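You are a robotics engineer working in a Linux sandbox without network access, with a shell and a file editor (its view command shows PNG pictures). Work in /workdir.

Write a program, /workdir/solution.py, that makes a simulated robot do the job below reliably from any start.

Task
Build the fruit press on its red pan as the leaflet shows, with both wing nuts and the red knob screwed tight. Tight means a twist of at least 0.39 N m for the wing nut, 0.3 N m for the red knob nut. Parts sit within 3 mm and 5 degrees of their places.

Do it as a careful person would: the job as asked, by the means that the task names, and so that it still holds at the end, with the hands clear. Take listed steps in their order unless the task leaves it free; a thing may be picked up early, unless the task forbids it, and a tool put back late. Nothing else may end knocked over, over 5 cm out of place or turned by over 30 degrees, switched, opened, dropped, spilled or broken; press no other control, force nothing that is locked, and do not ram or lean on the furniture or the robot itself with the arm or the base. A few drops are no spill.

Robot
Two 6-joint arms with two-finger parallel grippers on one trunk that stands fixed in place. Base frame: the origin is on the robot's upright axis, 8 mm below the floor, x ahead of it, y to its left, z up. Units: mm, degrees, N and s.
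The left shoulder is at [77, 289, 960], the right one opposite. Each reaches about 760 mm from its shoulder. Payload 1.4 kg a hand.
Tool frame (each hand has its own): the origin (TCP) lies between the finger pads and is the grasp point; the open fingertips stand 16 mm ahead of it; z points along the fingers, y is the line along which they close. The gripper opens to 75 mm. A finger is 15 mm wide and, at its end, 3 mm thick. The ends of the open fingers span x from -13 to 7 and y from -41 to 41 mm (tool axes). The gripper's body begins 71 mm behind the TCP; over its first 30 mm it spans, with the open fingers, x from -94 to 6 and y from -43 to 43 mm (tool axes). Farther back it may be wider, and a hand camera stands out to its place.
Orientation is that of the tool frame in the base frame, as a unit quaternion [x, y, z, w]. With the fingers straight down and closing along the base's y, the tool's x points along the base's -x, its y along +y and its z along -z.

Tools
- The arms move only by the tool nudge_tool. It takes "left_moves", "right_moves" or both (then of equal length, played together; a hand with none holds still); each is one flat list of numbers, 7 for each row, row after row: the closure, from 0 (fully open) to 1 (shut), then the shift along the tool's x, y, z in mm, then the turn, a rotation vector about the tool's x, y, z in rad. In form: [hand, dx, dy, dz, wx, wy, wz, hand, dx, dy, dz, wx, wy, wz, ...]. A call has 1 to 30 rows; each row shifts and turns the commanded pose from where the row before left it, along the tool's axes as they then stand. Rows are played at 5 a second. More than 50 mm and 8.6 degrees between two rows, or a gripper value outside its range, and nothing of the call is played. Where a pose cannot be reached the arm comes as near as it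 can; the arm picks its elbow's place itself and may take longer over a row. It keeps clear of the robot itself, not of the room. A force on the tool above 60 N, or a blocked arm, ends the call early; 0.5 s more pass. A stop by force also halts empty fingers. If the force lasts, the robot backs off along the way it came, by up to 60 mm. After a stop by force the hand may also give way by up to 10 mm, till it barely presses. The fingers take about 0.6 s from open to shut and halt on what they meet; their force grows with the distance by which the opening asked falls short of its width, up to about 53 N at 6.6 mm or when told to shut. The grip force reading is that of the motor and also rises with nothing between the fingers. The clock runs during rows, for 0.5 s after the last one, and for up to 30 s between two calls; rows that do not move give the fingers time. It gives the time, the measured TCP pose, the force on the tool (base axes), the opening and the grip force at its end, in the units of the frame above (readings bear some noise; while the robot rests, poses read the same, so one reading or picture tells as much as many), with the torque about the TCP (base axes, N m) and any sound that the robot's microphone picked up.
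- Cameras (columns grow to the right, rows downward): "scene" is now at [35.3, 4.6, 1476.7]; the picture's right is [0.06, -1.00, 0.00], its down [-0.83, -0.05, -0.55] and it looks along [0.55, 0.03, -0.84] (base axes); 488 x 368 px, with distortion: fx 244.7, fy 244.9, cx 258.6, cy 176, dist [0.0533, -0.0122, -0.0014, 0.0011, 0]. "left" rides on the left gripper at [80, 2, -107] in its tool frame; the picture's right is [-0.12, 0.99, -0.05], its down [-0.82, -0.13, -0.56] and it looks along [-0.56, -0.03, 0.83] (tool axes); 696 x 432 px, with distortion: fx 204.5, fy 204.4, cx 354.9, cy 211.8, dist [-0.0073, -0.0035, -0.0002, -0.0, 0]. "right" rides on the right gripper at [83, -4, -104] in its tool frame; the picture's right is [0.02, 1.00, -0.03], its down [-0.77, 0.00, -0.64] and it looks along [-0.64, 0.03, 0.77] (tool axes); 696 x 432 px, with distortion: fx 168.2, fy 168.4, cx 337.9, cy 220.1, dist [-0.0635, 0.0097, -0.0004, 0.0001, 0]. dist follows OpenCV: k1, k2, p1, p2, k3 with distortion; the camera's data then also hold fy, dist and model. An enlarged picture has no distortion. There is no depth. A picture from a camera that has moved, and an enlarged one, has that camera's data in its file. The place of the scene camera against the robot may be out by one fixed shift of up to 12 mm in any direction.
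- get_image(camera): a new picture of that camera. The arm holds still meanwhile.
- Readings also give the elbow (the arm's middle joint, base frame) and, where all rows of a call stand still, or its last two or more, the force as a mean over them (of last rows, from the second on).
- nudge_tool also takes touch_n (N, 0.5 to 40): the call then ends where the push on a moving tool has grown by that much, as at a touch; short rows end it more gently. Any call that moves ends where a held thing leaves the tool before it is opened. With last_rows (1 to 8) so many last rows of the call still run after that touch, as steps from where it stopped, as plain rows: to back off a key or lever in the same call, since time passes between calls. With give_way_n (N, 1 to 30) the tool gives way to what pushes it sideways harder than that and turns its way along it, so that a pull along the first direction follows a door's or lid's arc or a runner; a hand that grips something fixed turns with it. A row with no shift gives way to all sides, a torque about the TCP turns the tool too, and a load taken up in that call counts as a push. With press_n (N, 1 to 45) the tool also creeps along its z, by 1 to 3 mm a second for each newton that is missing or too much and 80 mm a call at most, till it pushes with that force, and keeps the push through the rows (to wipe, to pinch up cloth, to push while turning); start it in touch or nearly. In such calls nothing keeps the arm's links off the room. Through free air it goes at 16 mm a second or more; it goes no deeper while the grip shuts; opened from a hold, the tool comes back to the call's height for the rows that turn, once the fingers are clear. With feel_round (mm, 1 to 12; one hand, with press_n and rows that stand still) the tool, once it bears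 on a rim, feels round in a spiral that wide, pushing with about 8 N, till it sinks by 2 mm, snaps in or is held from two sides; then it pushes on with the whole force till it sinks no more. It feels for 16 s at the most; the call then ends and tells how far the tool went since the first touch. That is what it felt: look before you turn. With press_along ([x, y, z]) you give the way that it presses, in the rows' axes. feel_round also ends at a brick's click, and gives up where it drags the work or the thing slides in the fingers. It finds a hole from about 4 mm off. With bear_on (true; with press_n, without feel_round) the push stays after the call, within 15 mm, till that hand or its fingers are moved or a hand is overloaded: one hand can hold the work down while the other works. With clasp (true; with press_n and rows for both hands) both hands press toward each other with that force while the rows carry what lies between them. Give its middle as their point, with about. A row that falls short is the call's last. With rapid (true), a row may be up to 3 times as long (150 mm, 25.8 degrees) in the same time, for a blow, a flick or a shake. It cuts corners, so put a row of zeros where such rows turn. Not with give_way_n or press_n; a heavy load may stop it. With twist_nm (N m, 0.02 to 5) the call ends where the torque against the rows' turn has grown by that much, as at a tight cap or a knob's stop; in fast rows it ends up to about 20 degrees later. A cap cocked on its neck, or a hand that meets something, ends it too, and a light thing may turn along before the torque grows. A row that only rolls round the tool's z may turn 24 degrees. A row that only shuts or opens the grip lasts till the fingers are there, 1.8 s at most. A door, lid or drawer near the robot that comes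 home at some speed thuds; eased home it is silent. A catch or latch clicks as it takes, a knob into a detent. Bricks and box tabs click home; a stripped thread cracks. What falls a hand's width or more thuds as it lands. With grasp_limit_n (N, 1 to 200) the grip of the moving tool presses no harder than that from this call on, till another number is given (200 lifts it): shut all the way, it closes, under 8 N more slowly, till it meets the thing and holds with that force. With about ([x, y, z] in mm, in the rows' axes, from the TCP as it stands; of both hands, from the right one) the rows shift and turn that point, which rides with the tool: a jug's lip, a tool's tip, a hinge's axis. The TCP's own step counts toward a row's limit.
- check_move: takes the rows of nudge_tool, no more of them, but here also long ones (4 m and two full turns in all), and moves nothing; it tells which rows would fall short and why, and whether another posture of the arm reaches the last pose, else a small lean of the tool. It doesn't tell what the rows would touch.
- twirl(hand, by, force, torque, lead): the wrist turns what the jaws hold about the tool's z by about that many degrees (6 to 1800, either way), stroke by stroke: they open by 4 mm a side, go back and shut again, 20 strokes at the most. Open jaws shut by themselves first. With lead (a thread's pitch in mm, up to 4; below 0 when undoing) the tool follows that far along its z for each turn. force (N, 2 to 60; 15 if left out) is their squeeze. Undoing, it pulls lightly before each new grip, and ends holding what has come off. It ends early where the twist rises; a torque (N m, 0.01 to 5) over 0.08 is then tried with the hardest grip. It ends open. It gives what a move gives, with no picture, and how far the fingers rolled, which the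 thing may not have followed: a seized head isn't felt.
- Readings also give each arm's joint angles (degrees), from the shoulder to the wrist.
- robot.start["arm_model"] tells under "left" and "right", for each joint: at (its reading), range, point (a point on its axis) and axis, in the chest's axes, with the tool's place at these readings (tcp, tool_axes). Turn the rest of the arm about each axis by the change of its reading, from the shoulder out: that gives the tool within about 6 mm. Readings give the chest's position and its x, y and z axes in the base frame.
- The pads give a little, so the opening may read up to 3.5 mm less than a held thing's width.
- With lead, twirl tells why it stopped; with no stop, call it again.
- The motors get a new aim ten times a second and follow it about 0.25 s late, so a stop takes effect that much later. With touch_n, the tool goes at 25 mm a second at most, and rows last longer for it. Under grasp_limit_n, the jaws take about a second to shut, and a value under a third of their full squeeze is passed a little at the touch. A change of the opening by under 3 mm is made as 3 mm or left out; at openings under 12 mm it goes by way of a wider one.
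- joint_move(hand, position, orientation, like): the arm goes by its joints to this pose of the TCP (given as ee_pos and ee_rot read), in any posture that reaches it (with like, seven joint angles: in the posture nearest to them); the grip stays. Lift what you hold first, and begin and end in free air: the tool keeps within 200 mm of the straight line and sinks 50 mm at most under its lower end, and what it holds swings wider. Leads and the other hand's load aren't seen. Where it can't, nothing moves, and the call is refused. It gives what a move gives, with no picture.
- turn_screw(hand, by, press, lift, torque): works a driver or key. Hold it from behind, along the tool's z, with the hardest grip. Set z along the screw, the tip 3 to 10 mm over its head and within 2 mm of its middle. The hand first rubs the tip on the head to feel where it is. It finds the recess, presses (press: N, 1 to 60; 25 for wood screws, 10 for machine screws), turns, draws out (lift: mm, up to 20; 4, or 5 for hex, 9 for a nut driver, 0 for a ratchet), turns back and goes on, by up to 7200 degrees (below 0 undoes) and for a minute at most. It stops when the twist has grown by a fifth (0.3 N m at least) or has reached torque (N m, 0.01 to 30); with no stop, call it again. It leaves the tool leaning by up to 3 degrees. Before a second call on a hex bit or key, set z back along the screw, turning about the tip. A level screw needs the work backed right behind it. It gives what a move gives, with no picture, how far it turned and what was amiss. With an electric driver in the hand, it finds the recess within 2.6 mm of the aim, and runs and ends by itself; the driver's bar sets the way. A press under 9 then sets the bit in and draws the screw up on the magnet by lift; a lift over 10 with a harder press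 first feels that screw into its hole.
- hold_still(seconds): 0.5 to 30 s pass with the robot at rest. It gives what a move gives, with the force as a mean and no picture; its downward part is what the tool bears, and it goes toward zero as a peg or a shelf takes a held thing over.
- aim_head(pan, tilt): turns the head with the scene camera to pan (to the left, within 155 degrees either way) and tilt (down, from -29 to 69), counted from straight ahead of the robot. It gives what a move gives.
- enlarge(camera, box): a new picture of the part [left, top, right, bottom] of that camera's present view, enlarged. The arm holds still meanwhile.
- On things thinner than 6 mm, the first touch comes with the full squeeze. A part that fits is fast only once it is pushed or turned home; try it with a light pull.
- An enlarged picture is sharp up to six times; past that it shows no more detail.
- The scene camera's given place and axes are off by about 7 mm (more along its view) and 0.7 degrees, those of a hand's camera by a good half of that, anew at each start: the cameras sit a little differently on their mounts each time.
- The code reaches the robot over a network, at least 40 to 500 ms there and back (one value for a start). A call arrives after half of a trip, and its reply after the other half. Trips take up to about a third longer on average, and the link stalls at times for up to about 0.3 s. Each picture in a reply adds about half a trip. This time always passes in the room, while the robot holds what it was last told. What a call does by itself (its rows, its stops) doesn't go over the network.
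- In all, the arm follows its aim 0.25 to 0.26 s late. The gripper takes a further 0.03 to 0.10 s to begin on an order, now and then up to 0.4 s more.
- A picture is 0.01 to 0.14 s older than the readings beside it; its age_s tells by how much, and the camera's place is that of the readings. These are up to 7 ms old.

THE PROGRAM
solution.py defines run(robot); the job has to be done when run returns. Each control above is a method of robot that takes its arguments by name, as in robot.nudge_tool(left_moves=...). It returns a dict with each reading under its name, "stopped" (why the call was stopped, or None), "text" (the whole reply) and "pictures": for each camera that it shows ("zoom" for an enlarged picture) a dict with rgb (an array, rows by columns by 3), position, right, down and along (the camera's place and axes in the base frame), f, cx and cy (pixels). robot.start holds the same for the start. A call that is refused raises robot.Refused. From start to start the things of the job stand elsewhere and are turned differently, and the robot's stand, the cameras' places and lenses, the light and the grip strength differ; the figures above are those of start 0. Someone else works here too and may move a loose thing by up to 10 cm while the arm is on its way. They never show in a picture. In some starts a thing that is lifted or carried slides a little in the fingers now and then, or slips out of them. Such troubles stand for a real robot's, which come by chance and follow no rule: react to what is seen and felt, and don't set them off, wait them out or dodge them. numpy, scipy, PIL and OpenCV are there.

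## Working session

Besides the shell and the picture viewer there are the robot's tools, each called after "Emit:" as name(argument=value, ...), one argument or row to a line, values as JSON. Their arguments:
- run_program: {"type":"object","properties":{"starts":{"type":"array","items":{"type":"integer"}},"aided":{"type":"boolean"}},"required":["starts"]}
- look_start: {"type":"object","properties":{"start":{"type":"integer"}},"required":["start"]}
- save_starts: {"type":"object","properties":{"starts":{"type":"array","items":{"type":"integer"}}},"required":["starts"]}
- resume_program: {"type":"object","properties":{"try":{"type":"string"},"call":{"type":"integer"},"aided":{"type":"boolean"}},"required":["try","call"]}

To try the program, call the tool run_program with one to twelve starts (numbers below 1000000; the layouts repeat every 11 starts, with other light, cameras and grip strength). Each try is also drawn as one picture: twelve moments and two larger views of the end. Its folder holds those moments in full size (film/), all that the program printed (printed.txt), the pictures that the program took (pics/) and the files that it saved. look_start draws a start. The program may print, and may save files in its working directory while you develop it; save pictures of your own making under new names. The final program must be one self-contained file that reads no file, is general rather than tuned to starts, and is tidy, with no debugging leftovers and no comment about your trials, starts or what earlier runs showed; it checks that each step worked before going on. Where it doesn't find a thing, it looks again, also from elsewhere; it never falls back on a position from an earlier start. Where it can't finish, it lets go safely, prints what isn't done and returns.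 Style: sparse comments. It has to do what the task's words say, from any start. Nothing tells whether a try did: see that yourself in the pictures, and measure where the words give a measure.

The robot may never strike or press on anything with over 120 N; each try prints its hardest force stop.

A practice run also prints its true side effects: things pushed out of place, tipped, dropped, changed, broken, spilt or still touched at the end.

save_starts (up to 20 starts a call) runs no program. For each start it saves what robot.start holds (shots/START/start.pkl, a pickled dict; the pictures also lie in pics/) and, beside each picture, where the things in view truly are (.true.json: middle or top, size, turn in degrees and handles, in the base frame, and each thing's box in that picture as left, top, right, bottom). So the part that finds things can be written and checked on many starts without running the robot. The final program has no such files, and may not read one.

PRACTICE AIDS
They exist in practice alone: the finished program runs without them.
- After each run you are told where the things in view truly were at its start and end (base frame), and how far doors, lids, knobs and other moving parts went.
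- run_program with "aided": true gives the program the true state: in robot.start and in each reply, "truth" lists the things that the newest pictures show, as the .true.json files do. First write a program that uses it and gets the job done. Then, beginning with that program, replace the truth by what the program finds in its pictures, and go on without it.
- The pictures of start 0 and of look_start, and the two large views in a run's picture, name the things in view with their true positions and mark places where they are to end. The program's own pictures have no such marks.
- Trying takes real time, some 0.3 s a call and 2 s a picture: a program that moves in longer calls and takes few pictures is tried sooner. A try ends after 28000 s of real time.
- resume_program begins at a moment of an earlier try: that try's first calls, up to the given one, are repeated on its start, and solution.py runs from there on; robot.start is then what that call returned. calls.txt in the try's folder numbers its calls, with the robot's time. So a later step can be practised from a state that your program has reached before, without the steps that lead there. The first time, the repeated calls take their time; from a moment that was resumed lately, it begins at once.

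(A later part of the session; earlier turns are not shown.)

```bash
cd /workdir && cat src/screw.py src/main.py && cat src/shapes.py
```

```text
PITCH, MOST_TURNS = 1.25, 10
TIGHT = {"nut": 0.62, "knob": 0.52}
SNUG = 0.15
QUARTER = np.pi / 2


class Screwing:
    """One hand holds the pan while the other turns a nut down, stroke by stroke."""

    def __init__(self, job, thing):
        self.job, self.world, self.thing = job, job.world, thing
        self.holder, self.rim, self.sweep = share_out(job.rig, job.world, thing)
        self.arm = self.sweep.arm
        self.grasps = [grasp_at(hold, self.sweep.tilt, job.world.size) for hold in TURNING_HOLDS[thing.kind]]
        self.azimuth, self.grasp = self.next_grip()
        self.gape, self.idle, self.snug = self.grasps[-1].width + GAPE, [0.0], False

    def next_grip(self):
        """Where the next stroke begins; a wing nut is taken by its hub or, a quarter turn on, by its wing tips."""
        if self.thing.kind != "nut":
            return self.sweep.high, self.grasps[0]
        quarters, rest = divmod(self.sweep.high + 0.08 - yaw_of(self.thing.pose), QUARTER)
        return self.sweep.high - max(rest - 0.08, 0), self.grasps[int(quarters) % 2]

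    def tool(self):
        return upright(self.thing.at, self.azimuth) @ self.grasp.tool

    def swing(self, azimuth, rest=1, **options):
        """Swings the hand round the nut."""
        arm, angle, axis = self.arm, azimuth - self.azimuth, pose(self.thing.at)
        self.azimuth = azimuth
        back = lambda s: axis @ upright([0, 0, 0], (s - 1) * angle) @ inv(axis) @ self.tool()
        stray = gap(arm.goal, back(0))
        arm.goal = self.tool()
        return arm.run(arm.rows(lambda s: arm.joints_for(nudged(back(s), (1 - s) * stray)), turn=0.128), rest, **options)

    def follow(self):
        """The shut jaws tell where the nut is and how far it has turned."""
        tool = self.arm.tool()
        across = unit(tool[:3, 1] * [1, 1, 0])
        return (apply(tool, PAD) - self.thing.at) @ across * across, wrap(np.arctan2(-across[0], across[1]) - self.azimuth)

    def twist(self):
        arm = self.arm
        return arm.torque[2] + np.cross(arm.tool()[:3, 3] - self.thing.at, arm.force)[2] / 1000

    def tightness(self):
        return self.twist() - np.clip(np.median(self.idle), 0, 0.2)

    def look(self):
        fit = self.job.eyes.seated(self.thing, self.thing.seat.place, ("scene", self.arm.hand))
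        if fit.quality > 0.3:
            self.thing.pose = upright(fit.pose[:3, 3], yaw_of(fit.pose))
        return fit.quality > 0.3

    def take_places(self):
        """Puts one pair of open fingers astride the pan's rim and the other around the nut."""
        job, holder, arm, rim = self.job, self.holder, self.arm, self.world.pan.pose @ self.rim
        job.stand_by(holder)
        holder.open_to(RIM_GAPE)
        job.travel(holder, raised(rim, 25))
        job.descend(holder, rim, 25)
        arm.open_to(self.gape)
        job.travel(arm, raised(self.tool(), 28))
        self.look()
        job.descend(arm, self.tool(), 22)

    def leave(self):
        job, holder, arm = self.job, self.holder, self.arm
        job.check(arm.glide(drawn_in(arm, raised(arm.goal, [35]))[0], 10))
        job.travel(arm, lookout(arm, self.world))
        job.check(holder.glide(raised(holder.goal, 25), 10, opening=RIM_GAPE))

    def gripped(self):
        return abs(self.arm.width + 0.5 - self.grasp.width) < 3.5

    def run_down(self):
        """Turns the nut to the end of the stroke; tells whether it began to bind."""
        if self.swing(self.sweep.low, 2, opening=0, twist_nm=0.25):
            self.azimuth += self.follow()[1]
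            return True
        self.idle.append(self.twist())
        return self.tightness() > SNUG

    def tighten(self):
        """Holds the pan and turns on by small steps, to the end of the stroke at most; tells whether the nut is tight."""
        if self.holder.closure < 1:
            self.holder.open_to(0, 1)
        if not 1.5 < self.holder.width < 9:
            raise Trouble("the fingers have missed the pan's rim")
        self.arm.open_to(0, 1)
        missing = TIGHT[self.thing.kind]
        while self.gripped() and missing > 0 and self.azimuth > self.sweep.low:
            self.job.check(self.swing(max(self.sweep.low, self.azimuth - np.clip(missing / 2, 0.06, 0.2)), 3))
            missing = TIGHT[self.thing.kind] - self.tightness()
        return missing <= 0

    def stroke(self):
        """Takes the nut anew and turns it; tells whether it is tight."""
        thing = self.thing
        start, self.grasp = self.next_grip()
        self.job.check(self.swing(start, opening=self.gape))
        self.arm.trim()
        self.snug = self.snug or self.run_down()
        tight = self.snug and self.tighten()
        self.snug = self.snug and self.tightness() > SNUG / 2
        shift, lag = self.follow()
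        self.azimuth, self.arm.goal = self.azimuth + lag, self.arm.tool()
        angle, sure = self.azimuth - start, self.gripped()
        thing.pose = nudged(thing.pose, sure * np.r_[0.7 * shift + UP * PITCH * angle / (2 * np.pi), 0, 0, angle])
        if self.snug:
            self.swing(self.azimuth)
        return tight and sure

    def run(self):
        self.take_places()
        for count in range(1, int(MOST_TURNS * 2 * np.pi / (self.sweep.high - self.sweep.low))):
            tight, felt = self.stroke(), self.gripped()
            if tight or not felt or count % 6 == 0:
                self.arm.open_to(self.gape, 1)
                if not self.look() and not felt:
                    self.world.things.remove(self.thing)
                    raise Trouble(f"the {self.thing.kind} is gone from its thread")
            if tight and gap(self.thing.pose, self.world.pan.pose @ self.thing.seat.place)[2] < 3:
                return self.leave()
        raise Trouble(f"the {self.thing.kind} doesn't get tight")


def finish(job, planner, seat):
    """Fills a seat, and screws its part tight if it is a nut."""
    if all(thing.seat is not seat for thing in job.world.things):
        job.fill(planner, seat)
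    if seat.kind in TIGHT:
        Screwing(job, next(thing for thing in job.world.things if thing.seat is seat)).run()


def run(robot):
    job, undone = Job(robot), [seat.kind for group in seats(1) for seat in group]
    try:
        job.persist(job.survey)
        for group in seats(job.world.size):
            planner = Planner(job.rig, job.world, group[0].kind)
            for seat in planner.order(group):
                job.persist(lambda: finish(job, planner, seat))
                undone.pop(0)
    except Trouble as trouble:
        print(f"The press is not finished, as {trouble}. Not done: {', '.join(undone)}.")
    if job.world.things:
        with contextlib.suppress(Trouble):
            job.persist(job.free_hands)


ROD, ROD_TOP, PAN_FLOOR, TRAY = 88.55, 164.0, 17.0, 5.2


def pan_shape():
    def rim(inset, z):
        arc = polygon(51 - inset, z, 24)[:7] + [65.2, 26.2, 0]
        return np.vstack([arc, arc[::-1] * [-1, 1, 1], arc * [-1, -1, 1], arc[::-1] * [1, -1, 1]])

    shape = Shape(4)
    shape.solid(rim(0, -PAN_FLOOR), rim(0, 0))
    shape.loops(rim(0, 10.5), rim(0, -7))
    edges = [rim(0, 0), rim(0, 10.5), rim(3.3, 10.5), rim(6, 0)]
    corners = [0, 3, 6, 7, 10, 13, 14, 17, 20, 21, 24, 27]
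    for a, b in zip(corners, np.roll(corners, 1)):
        shape.solid(*[edge[[a, b]] for edge in edges])
    for spout in (0, np.pi):
        shape.solid(*[turned(oblong(-13, 13, 77, 99, z), spout) for z in (-7, 8)])
    for x in (-ROD, ROD):
        shape.round([x, 0, 0], [x, 0, ROD_TOP], 4.6)
        for radius, z in (4.6, 0), (4.6, 146), (3.7, ROD_TOP):
            shape.circle(radius, z, (x, 0))
    return shape


def add_eyes(shape, radius, height, neck, root):
    for side in (-1, 1):
        shape.post(radius, 0, height, (side * ROD, 0), 5.2)
        low, high = [oblong(side * root, side * (ROD - np.sqrt(radius ** 2 - neck ** 2)), -neck, neck, z) for z in (0, height)]
        shape.solid(low, high)
        shape.lines([*low[::2], *high[::2]], [*low[1::2], *high[1::2]])


def band_shape(inner, outer, eye_height, pockets):
    shape = Shape()
    edges = [octagon(apothem, z) for apothem in (inner, outer) for z in (0, 16.3)]
    shape.loops(*edges)
    shape.lines([*edges[0], *edges[2]], [*edges[1], *edges[3]])
    for k in range(8):
        shape.solid(*[edge[[k - 1, k]] for edge in edges])
        if pockets:
            shape.loops(turned(oblong(46, 58.4, -16.5, 16.5, 16.3), k * np.pi / 4))
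    add_eyes(shape, 11.1, eye_height, 6.3, outer)
    return shape


def stave_shape():
    shape = Shape()
    low, high = [oblong(-15.8, 15.8, -5.5, 5.5, z) for z in (2.7, 90.4)]
    foot, top = [oblong(-14, 14, -3.8, 3.8, z) for z in (0, 93.1)]
    shape.solid(foot, low, high, top)
    shape.loops(low, high, top)
    shape.lines(low, high)
    return shape


def turned_shape(step, *posts, bore=0):
    shape = Shape(step)
    for post in posts:
        shape.post(*post, bore=bore)
    return shape


def beam_shape():
    shape = turned_shape(3, (15.7, 0, 21.5), (11.1, 64.4, 68.3))
    add_eyes(shape, 12, 14, 9.8, 12.3)
    shape.round([0, 0, 21.5], [0, 0, 64.4], 7.2)
    shape.prism(square(5.6, 68.3), square(5.25, 81))
    shape.round([0, 0, 81], [0, 0, 92], 3.5)
    shape.circle(2.9, 92)
    return shape


def nut_shape():
    shape = turned_shape(1.5, (9.4, 0, 12.1), bore=4.9)
    wing = np.array([[9, 0, 3.2], [19.2, 0, 10.2], [21, 0, 22], [13, 0, 22], [9, 0, 12.4]])
    for angle in (0, np.pi):
        shape.prism(turned(wing - [0, 2.05, 0], angle), turned(wing + [0, 2.05, 0], angle))
    return shape


def handle_shape():
    shape = Shape(2)
    shape.prism(square(11.9, 0), square(11.9, 12.4))
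    shape.loops(square(6.6, 12.4))
    for way in polygon(1, 0, 4):
        shape.round(11.9 * way + 7.2 * UP, 37 * way + 7.2 * UP, 4.1)
        shape.post(7.25, 3.6, 11, 43.8 * way[:2])
        shape.solid(polygon(7.25, 11, 12, 43.8 * way), polygon(3.7, 14.6, 12, 43.8 * way))
        shape.circle(3.7, 14.6, 43.8 * way[:2])
    return shape


SHAPES = {
    "pan": pan_shape(),
    "ring": band_shape(43.4, 61, 10.3, True),
    "hoop": band_shape(59.2, 61.9, 16, False),
    "stave": stave_shape(),
    "long sleeve": turned_shape(2, (8.75, 0, 60.4), bore=5.15),
    "short sleeve": turned_shape(2, (8.75, 0, 41.5), bore=5.15),
    "plate": turned_shape(3, (42.1, 0, 13.2), (18.5, 15, 18.7), (10.2, 19, 122.6)),
    "beam": beam_shape(),
    "nut": nut_shape(),
    "handle": handle_shape(),
    "knob": turned_shape(1.5, (8, 0, 7), (15, 7, 18.2)),
}
SYMMETRY = {"pan": 2, "ring": 2, "hoop": 2, "stave": 2, "beam": 2, "nut": 2, "handle": 4}
TIPPED = {"stave": [(90, 0), (90, 90)], "long sleeve": [(90, 0)], "short sleeve": [(90, 0)], "plate": [(106, 0)],
          "beam": [(95, 0)], "nut": [(109, 0), (90, 0)], "knob": [(45, 0), (90, 0)]}
REVERSIBLE = ("stave", "long sleeve", "short sleeve")


def finger_shape():
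    """The finger on the tool's +y side with the jaws shut."""
    shape = Shape()
    cuts = [np.array([[back, inner, z], [5.5, inner, z], [5.5, front, z], [max(back, -12), front, z], [back, rear, z]])
            for z, back, inner, front, rear in [(15.5, -7, 0, 3, 3), (0, -20.5, 0, 5, 4), (-12, -31, 0, 9, 5),
                                                (-35, -54, 1, 20, 8), (-46, -72, 2, 27, 12), (-52, -98, 2, 30, 20),
                                                (-70, -98, 2, 30, 20)]]
    for a, b in zip(cuts, cuts[1:]):
        shape.solid(a, b)
    return shape


def palm_shape(camera):
    shape = Shape(7)
    shape.solid(oblong(-95, 6, -44, 44, -56), oblong(-95, 6, -44, 44, -90))
    shape.solid(oblong(-95, -70, -17, 17, -90), oblong(-95, -70, -17, 17, -112))
    shape.round([-44, 0, -90], [-44, 0, -180], 30)
    x, y, z = camera
    shape.solid(*[oblong(x - 14, x + 18, y - 14, y + 14, z + dz) for dz in (4, -30)])
    shape.solid(*[oblong(-20, x, min(y, 0) - 12, max(y, 0) + 12, z + dz) for dz in (-10, -24)])
    return shape


FINGER = finger_shape()
LINK = Shape()
LINK.solid(polygon(28, -45, 6), polygon(52, 0, 6), polygon(28, 45, 6))
MIRROR = np.diag([1.0, -1, 1, 1])


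def jaws(tool, width):
    return [(FINGER, tool @ side @ pose([0, width / 2, 0])) for side in (np.eye(4), MIRROR)]
```

```bash
cd /workdir && cat src/survey.py
```

```text
COUNTS = {"ring": 1, "hoop": 1, "plate": 1, "beam": 1, "handle": 1, "knob": 1, "nut": 2, "stave": 8,
          "long sleeve": 2, "short sleeve": 2}
ALIKE = [["ring", "hoop"], ["plate"], ["beam"], ["handle"], ["knob"], ["nut"], ["stave"], ["long sleeve", "short sleeve"]]
BENCH = np.array([[150, -640], [870, 620]])
LEVEL, ASKEW = [8, 8, 2, 0.004, 0.004, 0.3], [5, 5, 2, 0.05, 0.05, 0.2]
PLINTH = Shape(10)
PLINTH.solid(oblong(-300, 0, -425, 425, -60), oblong(-300, 0, -425, 425, 0))
PLINTH.lines(*[np.array([[0, y, 0], [0, y, -60]]) for y in (-400, 400)])


def turns(kind, step, lying=False):
    """Yaws that tell a part's attitudes apart."""
    count = 1 + (kind in REVERSIBLE) if lying else SYMMETRY.get(kind)
    return np.arange(0, 2 * np.pi / count - 1e-6, np.radians(step)) if count else [0.0]


def best_views(views, point, radius, number):
    """The views that show the place around the point best, from different sides."""
    probes = point + np.vstack([polygon(radius, 15, 8), polygon(radius / 2, 40, 4)])
    worth = []
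    for view in views:
        uv, depth = view.project(probes)
        seen = view.inside(uv) & (depth > 30)
        for other, at in view.blocks:
            if seen.any():
                seen &= ~other.hides(apply(inv(at), probes), apply(inv(at), view.eye), 0)
        worth.append(seen.mean() ** 2 * min(1.5, view.f / np.linalg.norm(view.eye - point)))
    worth, ways, chosen = np.array(worth), unit([view.eye - point for view in views]), []
    while len(chosen) < number and worth.max() > 0.06:
        k = worth.argmax()
        chosen.append(views[k])
        worth *= np.clip(np.linalg.norm(ways - ways[k], axis=1) / 0.5, 0, 1)
    return chosen


def tones(rgb):
    return cv2.GaussianBlur(np.log(rgb.astype(np.float32) + 20), (0, 0), 1.5)


def roughness(picture):
    return np.hypot(*[norm(slope) for slope in np.gradient(picture, axis=(0, 1))])


class Thing:
    def __init__(self, kind, shape, place):
        self.kind, self.shape, self.pose = kind, shape, place
        self.home, self.seat = place, None

    @property
    def at(self):
        return self.pose[:3, 3]

    def corners(self):
        return apply(self.pose, self.shape.corners)

    def around(self, margin):
        """Points that enclose the part with a margin."""
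        return np.vstack([self.corners() + margin * way for way in [*np.eye(3), *-np.eye(3)]])

    def variants(self, count):
        """Its pose, and if that would show, the same turned by count small steps either way."""
        if self.kind not in SYMMETRY and not tipped(self.pose):
            return self.pose[None]
        middle = self.corners().mean(axis=0)
        step = 2 / norm((self.corners() - middle)[:, :2]).max()
        return upright(middle, step * np.arange(-count, count + 1)) @ pose(-middle) @ self.pose


class World:
    """The parts, and the table that they stand on."""

    def __init__(self):
        self.things, self.shapes, self.size, self.table = [], dict(SHAPES), 1.0, 742.0
        self.clutter, self.flats, self.plinth = np.zeros((0, 3)), np.zeros((0, 3)), pose([154, 0, 857])
        self.clearings, self.letdowns, self.backdrop = np.zeros((0, 3)), [], None

    @property
    def pan(self):
        return self.things[0]

    def of(self, kind):
        return [thing for thing in self.things if thing.kind == kind]

    def missing(self, kind):
        return COUNTS[kind] - len(self.of(kind))

    def doubt(self, kind, place):
        """How often a part of this kind has given trouble at this place."""
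        middle = self.shapes[kind].corners.mean(axis=0)
        return sum(kind == other and norm(apply(place, middle) - apply(at, middle)) < 8 for other, at in self.letdowns)

    def blocks(self, *but):
        return [(thing.shape, thing.pose) for thing in self.things if thing not in but]

    def built(self):
        return [thing for thing in self.things if thing is self.pan or thing.seat]

    def loose(self):
        return [thing for thing in self.things[1:] if not thing.seat]

    def press(self):
        """The pan and what has been put on it, as one shape in the pan's frame."""
        shape = Shape()
        for thing in self.built():
            shape.add(thing.shape, inv(self.pan.pose) @ thing.pose)
        return shape

    def move_press(self, place):
        change = place @ inv(self.pan.pose)
        for thing in self.built():
            thing.pose = change @ thing.pose

    def resize(self, size):
        self.size = size
        self.shapes = {kind: shape.scaled(size) for kind, shape in SHAPES.items()}
        for thing in self.things:
            thing.shape = self.shapes[thing.kind]

    def rest(self, kind):
        """Heights above the table at which a part may stand."""
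        return {"pan": [PAN_FLOOR * self.size], "beam": [12.2 * self.size]}.get(kind, [TRAY, 0.0])

    def possible(self, kind, place, scene):
        """Whether a part can be at the place: not inside another, nor where the scene shows only the bare room."""
        shape = self.shapes[kind]
        if any(np.mean(thing.shape.distance(apply(inv(thing.pose) @ place, shape.core)) < 1) > 0.05
               for thing in self.things if norm(thing.at - place[:3, 3]) < 250):
            return False
        if scene.fresh is None:
            return True
        points, _, share = visible(shape, place, scene, self.blocks())
        u, v = scene.project(points)[0].astype(int).T
        return share < 0.25 or scene.fresh[v, u].mean() > 0.65

    def attitudes(self, kind):
        """The ways in which a part may stand or lie on a flat top."""
        corners, ways = self.shapes[kind].corners, [np.eye(4)]
        for tip, spin in np.radians(TIPPED.get(kind, [])):
            turn = rot_x(tip) @ rot_z(spin)
            ways.append(pose(-np.r_[turn[:2] @ corners.mean(axis=0), (corners @ turn[2]).min()], turn))
        return ways

    def proposals(self, kind, views, area, heights, number, attitude=np.eye(4)):
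        """Likely places of a part within the area, the best first."""
        shape, found = self.shapes[kind], []
        radius = norm(apply(attitude, shape.corners)[:, :2]).max()
        cell = 4.0 if kind == "pan" else 3.0 if radius > 80 else 2.0
        counts = np.ceil((area[1] - area[0]) / (90 * cell)).astype(int)
        tile = (area[1] - area[0]) / counts
        for index in np.ndindex(*counts):
            middle = np.r_[area[0] + tile * (np.array(index) + 0.5), self.table]
            own = best_views(views, middle, 0.4 * tile.max(), 2 if radius > 40 else 4)
            places = [upright(middle + UP * z, yaw) @ attitude for z in heights
                      for yaw in turns(kind, min(12, np.degrees(1.8 * cell / radius)), tipped(attitude))]
            if own:
                scores = scan(shape, places, own, cell, int(tile.max() / 2 / cell) + 2, most=60)
                found += peaks(scores, places, cell, number)
        free = (place for _, place in sorted(found, key=lambda f: -f[0]) if self.possible(kind, place, views[0]))
        return list(itertools.islice(free, number))

    def pin_down(self, kind, place, views):
        """Fits a part that stands or lies near the place."""
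        thing, lying = Thing(kind, self.shapes[kind], place), tipped(place)
        middle, low = thing.corners()[:, :2].mean(axis=0), thing.corners()[:, 2].min()
        blocks = [block for block in self.blocks() if norm(block[1][:3, 3] - thing.at) < 250]
        views = best_views(views, np.r_[middle, low], 0.6 * norm(thing.corners()[:, :2] - middle).max(), 6)
        if not views:
            return Fit(place, 0.0, 0.0, 1.0)
        heights = np.arange(0, 22, TRAY) if lying else self.rest(kind)
        places = np.vstack([raised(thing.variants(2), self.table + z - low) for z in heights])
        start = peaks(scan(thing.shape, places, views[:4], 1.3, 6, blocks=blocks), places, 1.3, 1)[0][1]
        return refine(thing.shape, start, views, ASKEW if lying else LEVEL, blocks, (3, 2, 1.2, 0.7)[not lying:])

    def find(self, kinds, views, area, least, spare=5, lying=False):
        """Adds the missing parts of these kinds, as far as the views show them."""
        worth = lambda found: merit(found[1]) - 0.05 * self.doubt(found[0], found[1].pose)
        fits = [(kind, self.pin_down(kind, place, views)) for kind in kinds if self.missing(kind)
                for attitude in self.attitudes(kind)[:None if lying else 1]
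                for place in self.proposals(kind, views, area, [np.mean(self.rest(kind))],
                                            2 * self.missing(kind) + spare, attitude)]
        still_open = lambda found: self.missing(found[0]) and self.possible(found[0], found[1].pose, views[0])
        while fits := list(filter(still_open, fits)):
            kind, best = max(fits, key=worth)
            if worth((kind, best)) < least:
                return
            thing = Thing(kind, self.shapes[kind], best.pose)
            self.things.append(thing)
            fits = [(kind, self.pin_down(kind, fit.pose, views) if norm(fit.pose[:3, 3] - thing.at) < 70 else fit)
                    for kind, fit in filter(still_open, fits)]

    def find_plinth(self, views):
        """The front edge of the robot's own stand, which may overhang the table."""
        axes = np.eye(3)[::2]
        place = peaks(scan(PLINTH, [self.plinth], views, 3, 7, axes), [self.plinth], 3, 1, axes)[0][1]
        self.plinth = refine(PLINTH, place, views, [5, 0.01, 5, 0.01, 0.0001, 0.01], widths=(3, 2)).pose

    def find_pan(self, scene, views):
        """The pan gives the table's height and the size of all parts."""
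        rough = likeliest(SHAPES["pan"], self.proposals("pan", [scene], BENCH, [5, 17, 35], 3), [scene],
                          [10, 10, 30, 0.01, 0.01, 0.2], (), widths=(6, 4, 2.5, 1.5)).pose
        own = best_views(views, rough[:3, 3], 70, 10)
        trials = [(size, pose(scene.eye + size * (rough[:3, 3] - scene.eye), rough[:3, :3])) for size in np.arange(0.89, 1.13, 0.005)]
        size, place = max(trials, key=lambda t: scan(SHAPES["pan"].scaled(t[0]), [t[1]], own, 3.0).item())
        for heights in range(-24, 25, 6), [0]:
            fit = likeliest(SHAPES["pan"].scaled(size), raised(place, heights), own, [5, 5, 5, 0.02, 0.02, 0.05, 0.02], (),
                            widths=(3, 2, 1.2, 0.7))
            size, place = size * fit.size, fit.pose
        if fit.quality < 0.3:
            raise Trouble("the pan is not in sight")
        self.resize(size)
        self.things.append(Thing("pan", self.shapes["pan"], place))
        self.table = place[2, 3] - PAN_FLOOR * size

    def level(self, views):
        """Refits what has been found, and gives the change of frame that makes the table level."""
        rows, wanted, weights, sizes = [], [], [], []
        for thing in self.things:
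            radius = np.abs(thing.shape.corners).max()
            own = best_views(views, thing.at, 0.6 * radius, 10)
            fit = refine(thing.shape, thing.pose, own, [3, 3, 5, 0.02, 0.02, 0.05, 0.01], self.blocks(thing), (2, 1.2, 0.7))
            thing.pose = fit.pose
            if radius > 90:
                sizes.append(fit.size)
            normal = fit.pose[:3, 2]
            rows += [[1, *(thing.at[:2] - [450, 0])], [0, 1, 0], [0, 0, 1]]
            wanted += [thing.at[2] - self.rest(thing.kind)[0], -normal[0], -normal[1]]
            weights += [1 / 0.6, radius / 0.6, radius / 0.6]
        rows, wanted, weights = np.array(rows), np.array(wanted), np.array(weights)
        trust = weights
        for _ in range(8):
            plane = np.linalg.lstsq(rows * trust[:, None], wanted * trust, rcond=None)[0]
            trust = weights / np.hypot(1, weights * (rows @ plane - wanted))
        self.resize(self.size * np.median(sizes))
        self.table = plane[0]
        pivot = pose([450, 0, plane[0]])
        change = nudged(pivot, np.array([0, 0, 0, -plane[2], plane[1], 0])) @ inv(pivot)
        for thing in self.things:
            thing.pose = upright(apply(change, thing.at), yaw_of(change @ thing.pose))
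        for view in views:
            view.rebase(change)
        self.clutter, self.plinth = apply(change, self.clutter), change @ self.plinth
        return change

    def remember(self, scene):
        """Keeps a picture of the room with the parts left out."""
        parts = np.zeros(scene.valid.shape, np.uint8)
        for thing in self.things:
            for solid in thing.shape.solids:
                cv2.fillConvexPoly(parts, cv2.convexHull(np.int32(scene.project(apply(thing.pose, solid.corners))[0])), 1)
        self.backdrop = tones(scene.rgb), parts > 0

    def changes(self, scene):
        """Where the scene shows anything but the bare room."""
        room, unknown = self.backdrop
        change = roughness(tones(scene.rgb) - room)
        return ndimage.binary_dilation((change > max(0.012, 3.5 * np.median(change)) + 0.15 * roughness(room)) | unknown,
                                       iterations=4)

    def tidy(self):
        """Keeps those points of the clutter that belong to something else that stands on the table."""
        points = self.clutter[(self.clutter[:, 2] > self.table + 16) & (self.clutter[:, 0] > 250)]
        for thing in self.things:
            points = points[thing.shape.distance(apply(inv(thing.pose), points)) > 20]
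        self.clutter = points[(norm(points[:, None] - points) < 45).sum(axis=1) >= 4]

    def find_flats(self, scene):
        """Bare patches of table or tray among the parts, and the wider ones that the large parts will leave."""
        grid = np.moveaxis(np.mgrid[BENCH[0, 0]:BENCH[1, 0], BENCH[0, 1]:BENCH[1, 1]], 0, -1)
        uv = scene.project(np.dstack([grid, np.full(grid.shape[:2], self.table + 2)]))[0]
        plan = cv2.remap(scene.rgb, uv.astype(np.float32), None, cv2.INTER_LINEAR)
        rough = roughness(plan := tones(plan)) > 0.045
        among = np.zeros(rough.shape, np.uint8)
        outline = cv2.convexHull(np.int32([thing.at[1::-1] - BENCH[0, ::-1] for thing in self.things]))
        cv2.fillConvexPoly(among, outline, 1)
        cv2.fillConvexPoly(among, cv2.convexHull(np.int32(self.pan.corners()[:, 1::-1] - BENCH[0, ::-1])), 0)
        flat = (ndimage.distance_transform_edt(scene.inside(uv) & ~rough) > 21) & (among > 0) & (grid % 6 == 0).all(axis=2)
        green = plan[..., 1] - plan[..., 0]
        tray = green[tuple(np.int32(self.of("hoop")[0].at[:2] - BENCH[0]))]
        on_tray = green[flat] > (tray + np.percentile(green[flat], 20)) / 2
        self.flats = np.c_[grid[flat], self.table + TRAY * on_tray]
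        self.clearings = np.array([self.of(kind)[0].at for kind in ("ring", "hoop", "plate")])
```

```bash
cd /workdir && cat src/fit.py src/solid.py
```

```text
EDGE = 7.0
BINS = 12


def contrast(gx, gy, nx, ny):
    across, along = gx * nx + gy * ny, gy * nx - gx * ny
    return np.maximum(np.sqrt((across ** 2).sum(axis=-1)) - np.sqrt((along ** 2).sum(axis=-1)), 0)


class Edges:
    """The edges of a view, shrunk by half octaves."""

    def __init__(self, view, level):
        shrink = 2 ** (-level / 2)
        rgb = cv2.GaussianBlur(view.rgb, (0, 0), 0.4 / shrink) if level else view.rgb
        size = tuple(int(n * shrink) for n in rgb.shape[1::-1])
        rgb = cv2.warpAffine(rgb, np.eye(2, 3) * shrink, size)
        valid = cv2.warpAffine(view.valid.astype(np.uint8), np.eye(2, 3) * shrink, size, flags=cv2.INTER_NEAREST)
        self.view = View(rgb, view.f * shrink, view.centre * shrink, view.pose, valid > 0)
        tone = cv2.GaussianBlur(np.sqrt(rgb.astype(np.float32) + 6) * 22, (0, 0), 0.8)
        self.slopes = [cv2.Scharr(tone, -1, dx, 1 - dx, scale=0.06) for dx in (1, 0)]
        if view.fresh is not None:
            self.slopes *= cv2.warpAffine(np.float32(view.fresh), np.eye(2, 3) * shrink, size)[..., None]

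    @staticmethod
    def of(view, point, per_mm):
        """The edges at a scale that shows the point with no more than about per_mm pixels a millimetre."""
        level = int(np.clip(round(2 * np.log2(view.f / max(view.project(point)[1], 30) / per_mm)), 0, 8))
        if level not in view.cache:
            view.cache[level] = Edges(view, level)
        view.cache[level].view.pose = view.pose
        return view.cache[level]

    def normals(self, points, tangents):
        uv = self.view.project(points)[0]
        way = self.view.project(points + 0.1 * tangents)[0] - uv
        return uv, unit(way[:, ::-1] * [1, -1] + 1e-9)

    def nearest(self, uv, normal, width):
        """Offset along each normal to the likeliest edge within about width pixels, and how clear that edge is."""
        offsets = np.arange(-int(4.4 * width) - 2, int(4.4 * width) + 3) / 2
        spots = uv[:, None] + offsets[:, None] * normal[:, None]
        side = (normal[:, ::-1] * [1.2, -1.2])[:, None]
        gx, gy = [sum(cv2.remap(g, (spots + k * side).astype(np.float32), None, cv2.INTER_LINEAR) for k in (-1, 0, 1)) / 3
                  for g in self.slopes]
        size = contrast(gx, gy, normal[:, 0, None, None], normal[:, 1, None, None])
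        size = ndimage.convolve1d(size, [0.25, 0.5, 0.25], axis=1)
        before, here, after = size[:, :-2], size[:, 1:-1], size[:, 2:]
        peak = (here > before) & (here >= after)
        places = offsets[1:-1] + peak * (before - after) / np.minimum(before + after - 2 * here, -1e-6) / 4
        clear = peak * here ** 2 / (here ** 2 + EDGE ** 2)
        best = np.arange(len(uv)), (clear * here ** 0.3 * np.exp(-0.5 * (places / width) ** 2)).argmax(axis=1)
        return places[best], clear[best]

    def evidence(self):
        """For each direction, how much more of an edge lies at each pixel than around it."""
        gx, gy = self.slopes
        xx, xy, yy = [cv2.GaussianBlur((a * b).sum(axis=2), (0, 0), 0.7) for a, b in ((gx, gx), (gx, gy), (gy, gy))]
        angle, size = np.arctan2(2 * xy, xx - yy) / 2, np.hypot(2 * xy, xx - yy)
        v, u = np.indices(size.shape, np.float32)
        clear = size / (size + EDGE ** 2) * ndimage.binary_erosion(self.view.valid, iterations=3)
        for k in (-1, 1):
            clear *= size >= cv2.remap(size, u + k * np.cos(angle), v + k * np.sin(angle), cv2.INTER_LINEAR)
        maps = []
        for k in range(BINS):
            own = (clear * np.clip(1.7 - np.abs(wrap(angle - k * np.pi / BINS, np.pi)) * BINS / np.pi, 0, 1)).astype(np.float32)
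            near = np.minimum(3 * cv2.GaussianBlur(own, (0, 0), 1.2), 1)
            maps.append(np.uint8(120 * (near - cv2.blur(near, (17, 17)) + 1) + 0.5))
        return maps


def visible(shape, place, view, blocks=()):
    """The points and directions of the shape's lines that the view shows, and their share of those facing it."""
    eye = apply(inv(place), view.eye)
    points, tangents = shape.outline(eye)
    facing = ~shape.hides(points, eye, -0.35)
    points, tangents = apply(place, points[facing]), tangents[facing] @ place[:3, :3].T
    uv, depth = view.project(points)
    seen = view.inside(uv, 4) & (depth > 25)
    for other, at in [*view.blocks, *blocks]:
        if seen.any():
            back = inv(at)
            seen[seen] = ~other.hides(apply(back, points[seen]), apply(back, view.eye), -0.2)
    return points[seen], tangents[seen], seen.mean() if len(seen) else 0.0


def scan(shape, places, views, cell, count=0, axes=np.eye(3)[:2], blocks=(), most=80):
    """How well the shape's lines meet edges, for each place shifted by up to count cells along both axes."""
    size = 2 * count + 1
    total = np.zeros((len(places), size, size), np.float32)
    for view in views:
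        edges = Edges.of(view, places[0][:3, 3], 1.7 / cell)
        small = edges.view
        lens = np.array([[small.f, 0, small.centre[0]], [0, small.f, small.centre[1]], [0, 0, 1]]) @ view.pose[:3, :3].T
        warp = np.c_[lens @ axes.T * cell, np.zeros(3)]
        for sheet, place in zip(total, places):
            points, tangents, share = visible(shape, place, view, blocks)
            pick = np.unique(np.linspace(0, len(points) - 1, min(len(points), most)).astype(int))
            normal = edges.normals(points[pick], tangents[pick])[1]
            bins = np.round(np.arctan2(normal[:, 1], normal[:, 0]) * BINS / np.pi).astype(int) % BINS
            votes = np.zeros((size, size), np.float32)
            for corner, k in zip((points[pick] - view.eye - count * cell * axes.sum(axis=0)) @ lens.T, bins):
                warp[:, 2] = corner
                votes += cv2.warpPerspective(edges.evidence[k], warp, (size, size), borderValue=120,
                                             flags=cv2.INTER_LINEAR | cv2.WARP_INVERSE_MAP)
            if len(pick):
                sheet += (votes / len(pick) / 120 - 1) * share
    return total / len(views)


def peaks(scores, places, cell, number, axes=np.eye(3)[:2]):
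    """The best separate maxima of a scan, as scores and places."""
    best, count = scores.max(axis=0), scores.shape[1] // 2
    rows, columns = np.nonzero(best == ndimage.maximum_filter(best, 5))
    order = np.argsort(-best[rows, columns])[:number]
    return [(best[j, i], nudged(places[scores[:, j, i].argmax()], np.r_[(np.array([i, j]) - count) * cell @ axes, 0, 0, 0]))
            for j, i in zip(rows[order], columns[order])]


def hunches(shape, places, views, cell, count, number, blocks, axes=np.eye(3)[:2]):
    """Starting places for fits, from a scan around the given ones."""
    scores = scan(shape, places, views, cell, count, axes, blocks, 110)
    scores -= 0.003 * np.hypot(*np.mgrid[-count:count + 1, -count:count + 1])
    return [place for _, place in peaks(scores, places, cell, number, axes)]


class Fit(NamedTuple):
    pose: np.ndarray
    quality: float
    seen: float
    size: float


def refine(shape, place, views, spread, blocks=(), widths=(2, 1.2, 0.7, 0.4), frame=None, prior=None):
    """Fits the shape's lines to the views' edges. Spread is how far the place may stray from the prior,
    as shifts and turns in the frame's axes; a seventh number lets the size change too."""
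    prior = place if prior is None else prior
    frame = pose(place[:3, 3]) if frame is None else frame
    firm = np.r_[spread, 1e-6][:7] ** -2.0
    to_frame = np.kron(np.eye(2), frame[:3, :3].T)
    size, quality, seen = 1.0, 0.0, 0.0
    for width in widths:
        sights = []
        for view in views:
            points, tangents, share = visible(shape, place, view, blocks)
            depth = view.project(points)[1]
            bands = np.log(depth.max(initial=1) / depth) // 0.5
            for band in np.unique(bands) if len(points) >= 8 else ():
                some = bands == band
                sights.append((Edges.of(view, points[some].mean(axis=0), 2.5 / width), apply(inv(place), points[some]),
                               tangents[some] @ place[:3, :3], share * some.mean(), min(1, 150 / len(points))))
        for _ in range(3):
            stray = np.r_[to_frame @ gap(place @ inv(prior) @ frame, frame), size - 1]
            lhs, rhs, marks = np.diag(firm), -firm * stray, []
            for edges, points, tangents, share, worth in sights:
                points, view = apply(place, points * size), edges.view
                uv, normal = edges.normals(points, tangents @ place[:3, :3].T)
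                per_mm = view.f / view.project(points)[1]
                reach = max(1.2, width * np.median(per_mm))
                offset, clear = edges.nearest(uv, normal, reach)
                push = np.c_[normal, -((uv - view.centre) * normal).sum(axis=1) / view.f] @ view.pose[:3, :3].T * per_mm[:, None]
                slope = np.c_[np.c_[push, np.cross(points - frame[:3, 3], push)] @ to_frame.T,
                              ((points - place[:3, 3]) * push).sum(axis=1)]
                weight = worth * clear / (offset ** 2 + (0.6 * reach) ** 2)
                lhs += slope.T @ (slope * weight[:, None])
                rhs += slope.T @ (weight * offset)
                marks.append([share * np.mean(clear * np.exp(-0.5 * (offset / max(0.8, 0.5 * reach)) ** 2)), share])
            step = np.linalg.solve(lhs, rhs)
            place = frame @ nudged(np.eye(4), step[:6]) @ inv(frame) @ place
            size += step[6]
            if marks:
                quality, seen = np.sum(marks, axis=0)
                quality /= seen
    return Fit(place, quality, seen, size)


def merit(fit):
    return fit.quality * fit.seen / (fit.seen + 0.5)


def likeliest(shape, starts, views, spread, blocks, **options):
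    """The best of the fits from several places, with a little favour for the first."""
    fits = [refine(shape, start, views, spread, blocks, **options) for start in starts]
    return max(fits, key=lambda fit: merit(fit) + 0.015 * (fit is fits[0]))


def polygon(radius, z, sides=24, at=(0, 0), phase=0.0):
    a = phase + np.arange(sides) * 2 * np.pi / sides
    return np.c_[at[0] + radius * np.cos(a), at[1] + radius * np.sin(a), np.full(sides, float(z))]


def octagon(apothem, z):
    return polygon(apothem / np.cos(np.pi / 8), z, 8, phase=np.pi / 8)


def oblong(x0, x1, y0, y1, z):
    return np.array([[x0, y0, z], [x1, y0, z], [x1, y1, z], [x0, y1, z]], float)


def square(half, z):
    return oblong(-half, half, -half, half, z)


def turned(points, angle):
    return np.asarray(points, float) @ rot_z(angle).T


def between(a, b, count):
    return a + np.outer((np.arange(count) + 0.5) / count, b - a)


class Solid:
    """A convex body given by its corners."""

    def __init__(self, *corners):
        self.corners = np.vstack(corners)
        hull = ConvexHull(self.corners)
        self.faces = self.corners[hull.simplices]
        self.planes = hull.equations[np.unique(hull.equations.round(4), axis=0, return_index=True)[1]]
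        self.middle = (self.corners.min(axis=0) + self.corners.max(axis=0)) / 2
        self.radius = np.linalg.norm(self.corners - self.middle, axis=1).max()

    def distance(self, points):
        return (points @ self.planes[:, :3].T + self.planes[:, 3]).max(axis=-1)

    def hides(self, points, eye, grow):
        rays = eye - points
        rate = rays @ self.planes[:, :3].T
        cross = (grow - points @ self.planes[:, :3].T - self.planes[:, 3]) / np.where(rate == 0, 1e-9, rate)
        return np.where(rate < 0, cross, 0).max(axis=1).clip(0) < np.where(rate >= 0, cross, 1).min(axis=1).clip(None, 1)

    def skin(self, step):
        """Points on the surface, about step apart."""
        points = [self.corners]
        for a, b, c in self.faces:
            count = int(1.5 * max(np.linalg.norm(b - a), np.linalg.norm(c - a), np.linalg.norm(c - b)) / step) + 1
            i, j = np.triu_indices(count + 1)
            points.append(a + np.outer(i / count, b - a) + np.outer(1 - j / count, c - a))
        points = np.vstack(points)
        return points[np.unique(np.round(points / step), axis=0, return_index=True)[1]]


class Shape:
    """Convex solids, and the lines and round outlines by which a part is seen."""

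    def __init__(self, step=3.0):
        self.step = step
        self.solids, self.rounds = [], []
        self.points, self.tangents = np.zeros((0, 3)), np.zeros((0, 3))

    def solid(self, *corners):
        self.solids.append(Solid(*corners))

    def mark(self, points, tangents):
        self.points = np.vstack([self.points, points])
        self.tangents = np.vstack([self.tangents, np.broadcast_to(tangents, points.shape)])

    def lines(self, starts, ends):
        for a, b in zip(starts, ends):
            self.mark(between(a, b, max(1, int(np.linalg.norm(b - a) / self.step))), unit(b - a))

    def loops(self, *loops):
        for corners in loops:
            self.lines(corners, np.roll(corners, -1, axis=0))

    def circle(self, radius, z, at=(0, 0)):
        count = max(20, int(2 * np.pi * radius / self.step))
        self.mark(polygon(radius, z, count, at), polygon(1, 0, count, phase=np.pi / 2))

    def prism(self, bottom, top):
        self.solid(bottom, top)
        self.loops(bottom, top)
        self.lines(bottom, top)

    def round(self, a, b, radius):
        a, b = np.array(a, float), np.array(b, float)
        ring = polygon(radius, 0, 16) @ Rotation.align_vectors([b - a], [UP])[0].as_matrix().T
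        self.solid(a + ring, b + ring)
        self.rounds.append((a, b, radius))

    def post(self, radius, z0, z1, at=(0, 0), bore=0):
        self.round([*at, z0], [*at, z1], radius)
        self.circle(radius, z0, at)
        self.circle(radius, z1, at)
        if bore:
            self.circle(bore, z1 - 0.3, at)

    def scaled(self, size):
        shape = Shape(self.step)
        shape.solids = [Solid(solid.corners * size) for solid in self.solids]
        shape.rounds = [(a * size, b * size, radius * size) for a, b, radius in self.rounds]
        shape.mark(self.points * size, self.tangents)
        return shape

    def add(self, other, place):
        self.solids += [Solid(apply(place, solid.corners)) for solid in other.solids]
        self.rounds += [(apply(place, a), apply(place, b), radius) for a, b, radius in other.rounds]
        self.mark(apply(place, other.points), other.tangents @ place[:3, :3].T)

    def corners(self):
        return np.vstack([solid.corners for solid in self.solids])

    def skin(self):
        return np.vstack([solid.skin(self.step + 2) for solid in self.solids])

    def core(self):
        return np.vstack([(solid.corners + solid.corners.mean(axis=0)) / 2 for solid in self.solids])

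    def distance(self, points):
        return np.min([solid.distance(points) for solid in self.solids], axis=0)

    def balls(self):
        return np.array([solid.middle for solid in self.solids]), np.array([solid.radius for solid in self.solids])

    def outline(self, eye):
        """Points and directions of all lines, with those that round surfaces show to the eye."""
        points, tangents = [self.points], [self.tangents]
        for a, b, radius in self.rounds:
            axis, count = unit(b - a), max(2, int(np.linalg.norm(b - a) / self.step))
            facing = eye - a - (eye - a) @ axis * axis
            lean = min(radius / np.linalg.norm(facing), 0.99)
            facing = unit(facing)
            aside = np.sqrt(1 - lean ** 2) * np.cross(axis, facing)
            points += [between(a, b, count) + radius * (lean * facing + side * aside) for side in (-1, 1)]
            tangents.append(np.tile(axis, (2 * count, 1)))
        return np.vstack(points), np.vstack(tangents)

    def hides(self, points, eye, grow):
        middles, radii = self.balls
        rays = unit(points - eye)
        along = (middles - eye) @ rays.T
        close = ((middles - eye) ** 2).sum(axis=1)[:, None] - along ** 2 < (radii[:, None] + abs(grow)) ** 2
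        hidden = np.zeros(len(points), bool)
        for k in np.flatnonzero(close.any(axis=1)):
            if self.solids[k].distance(eye) > 3:
                hidden[close[k]] |= self.solids[k].hides(points[close[k]], eye, grow)
        return hidden
```

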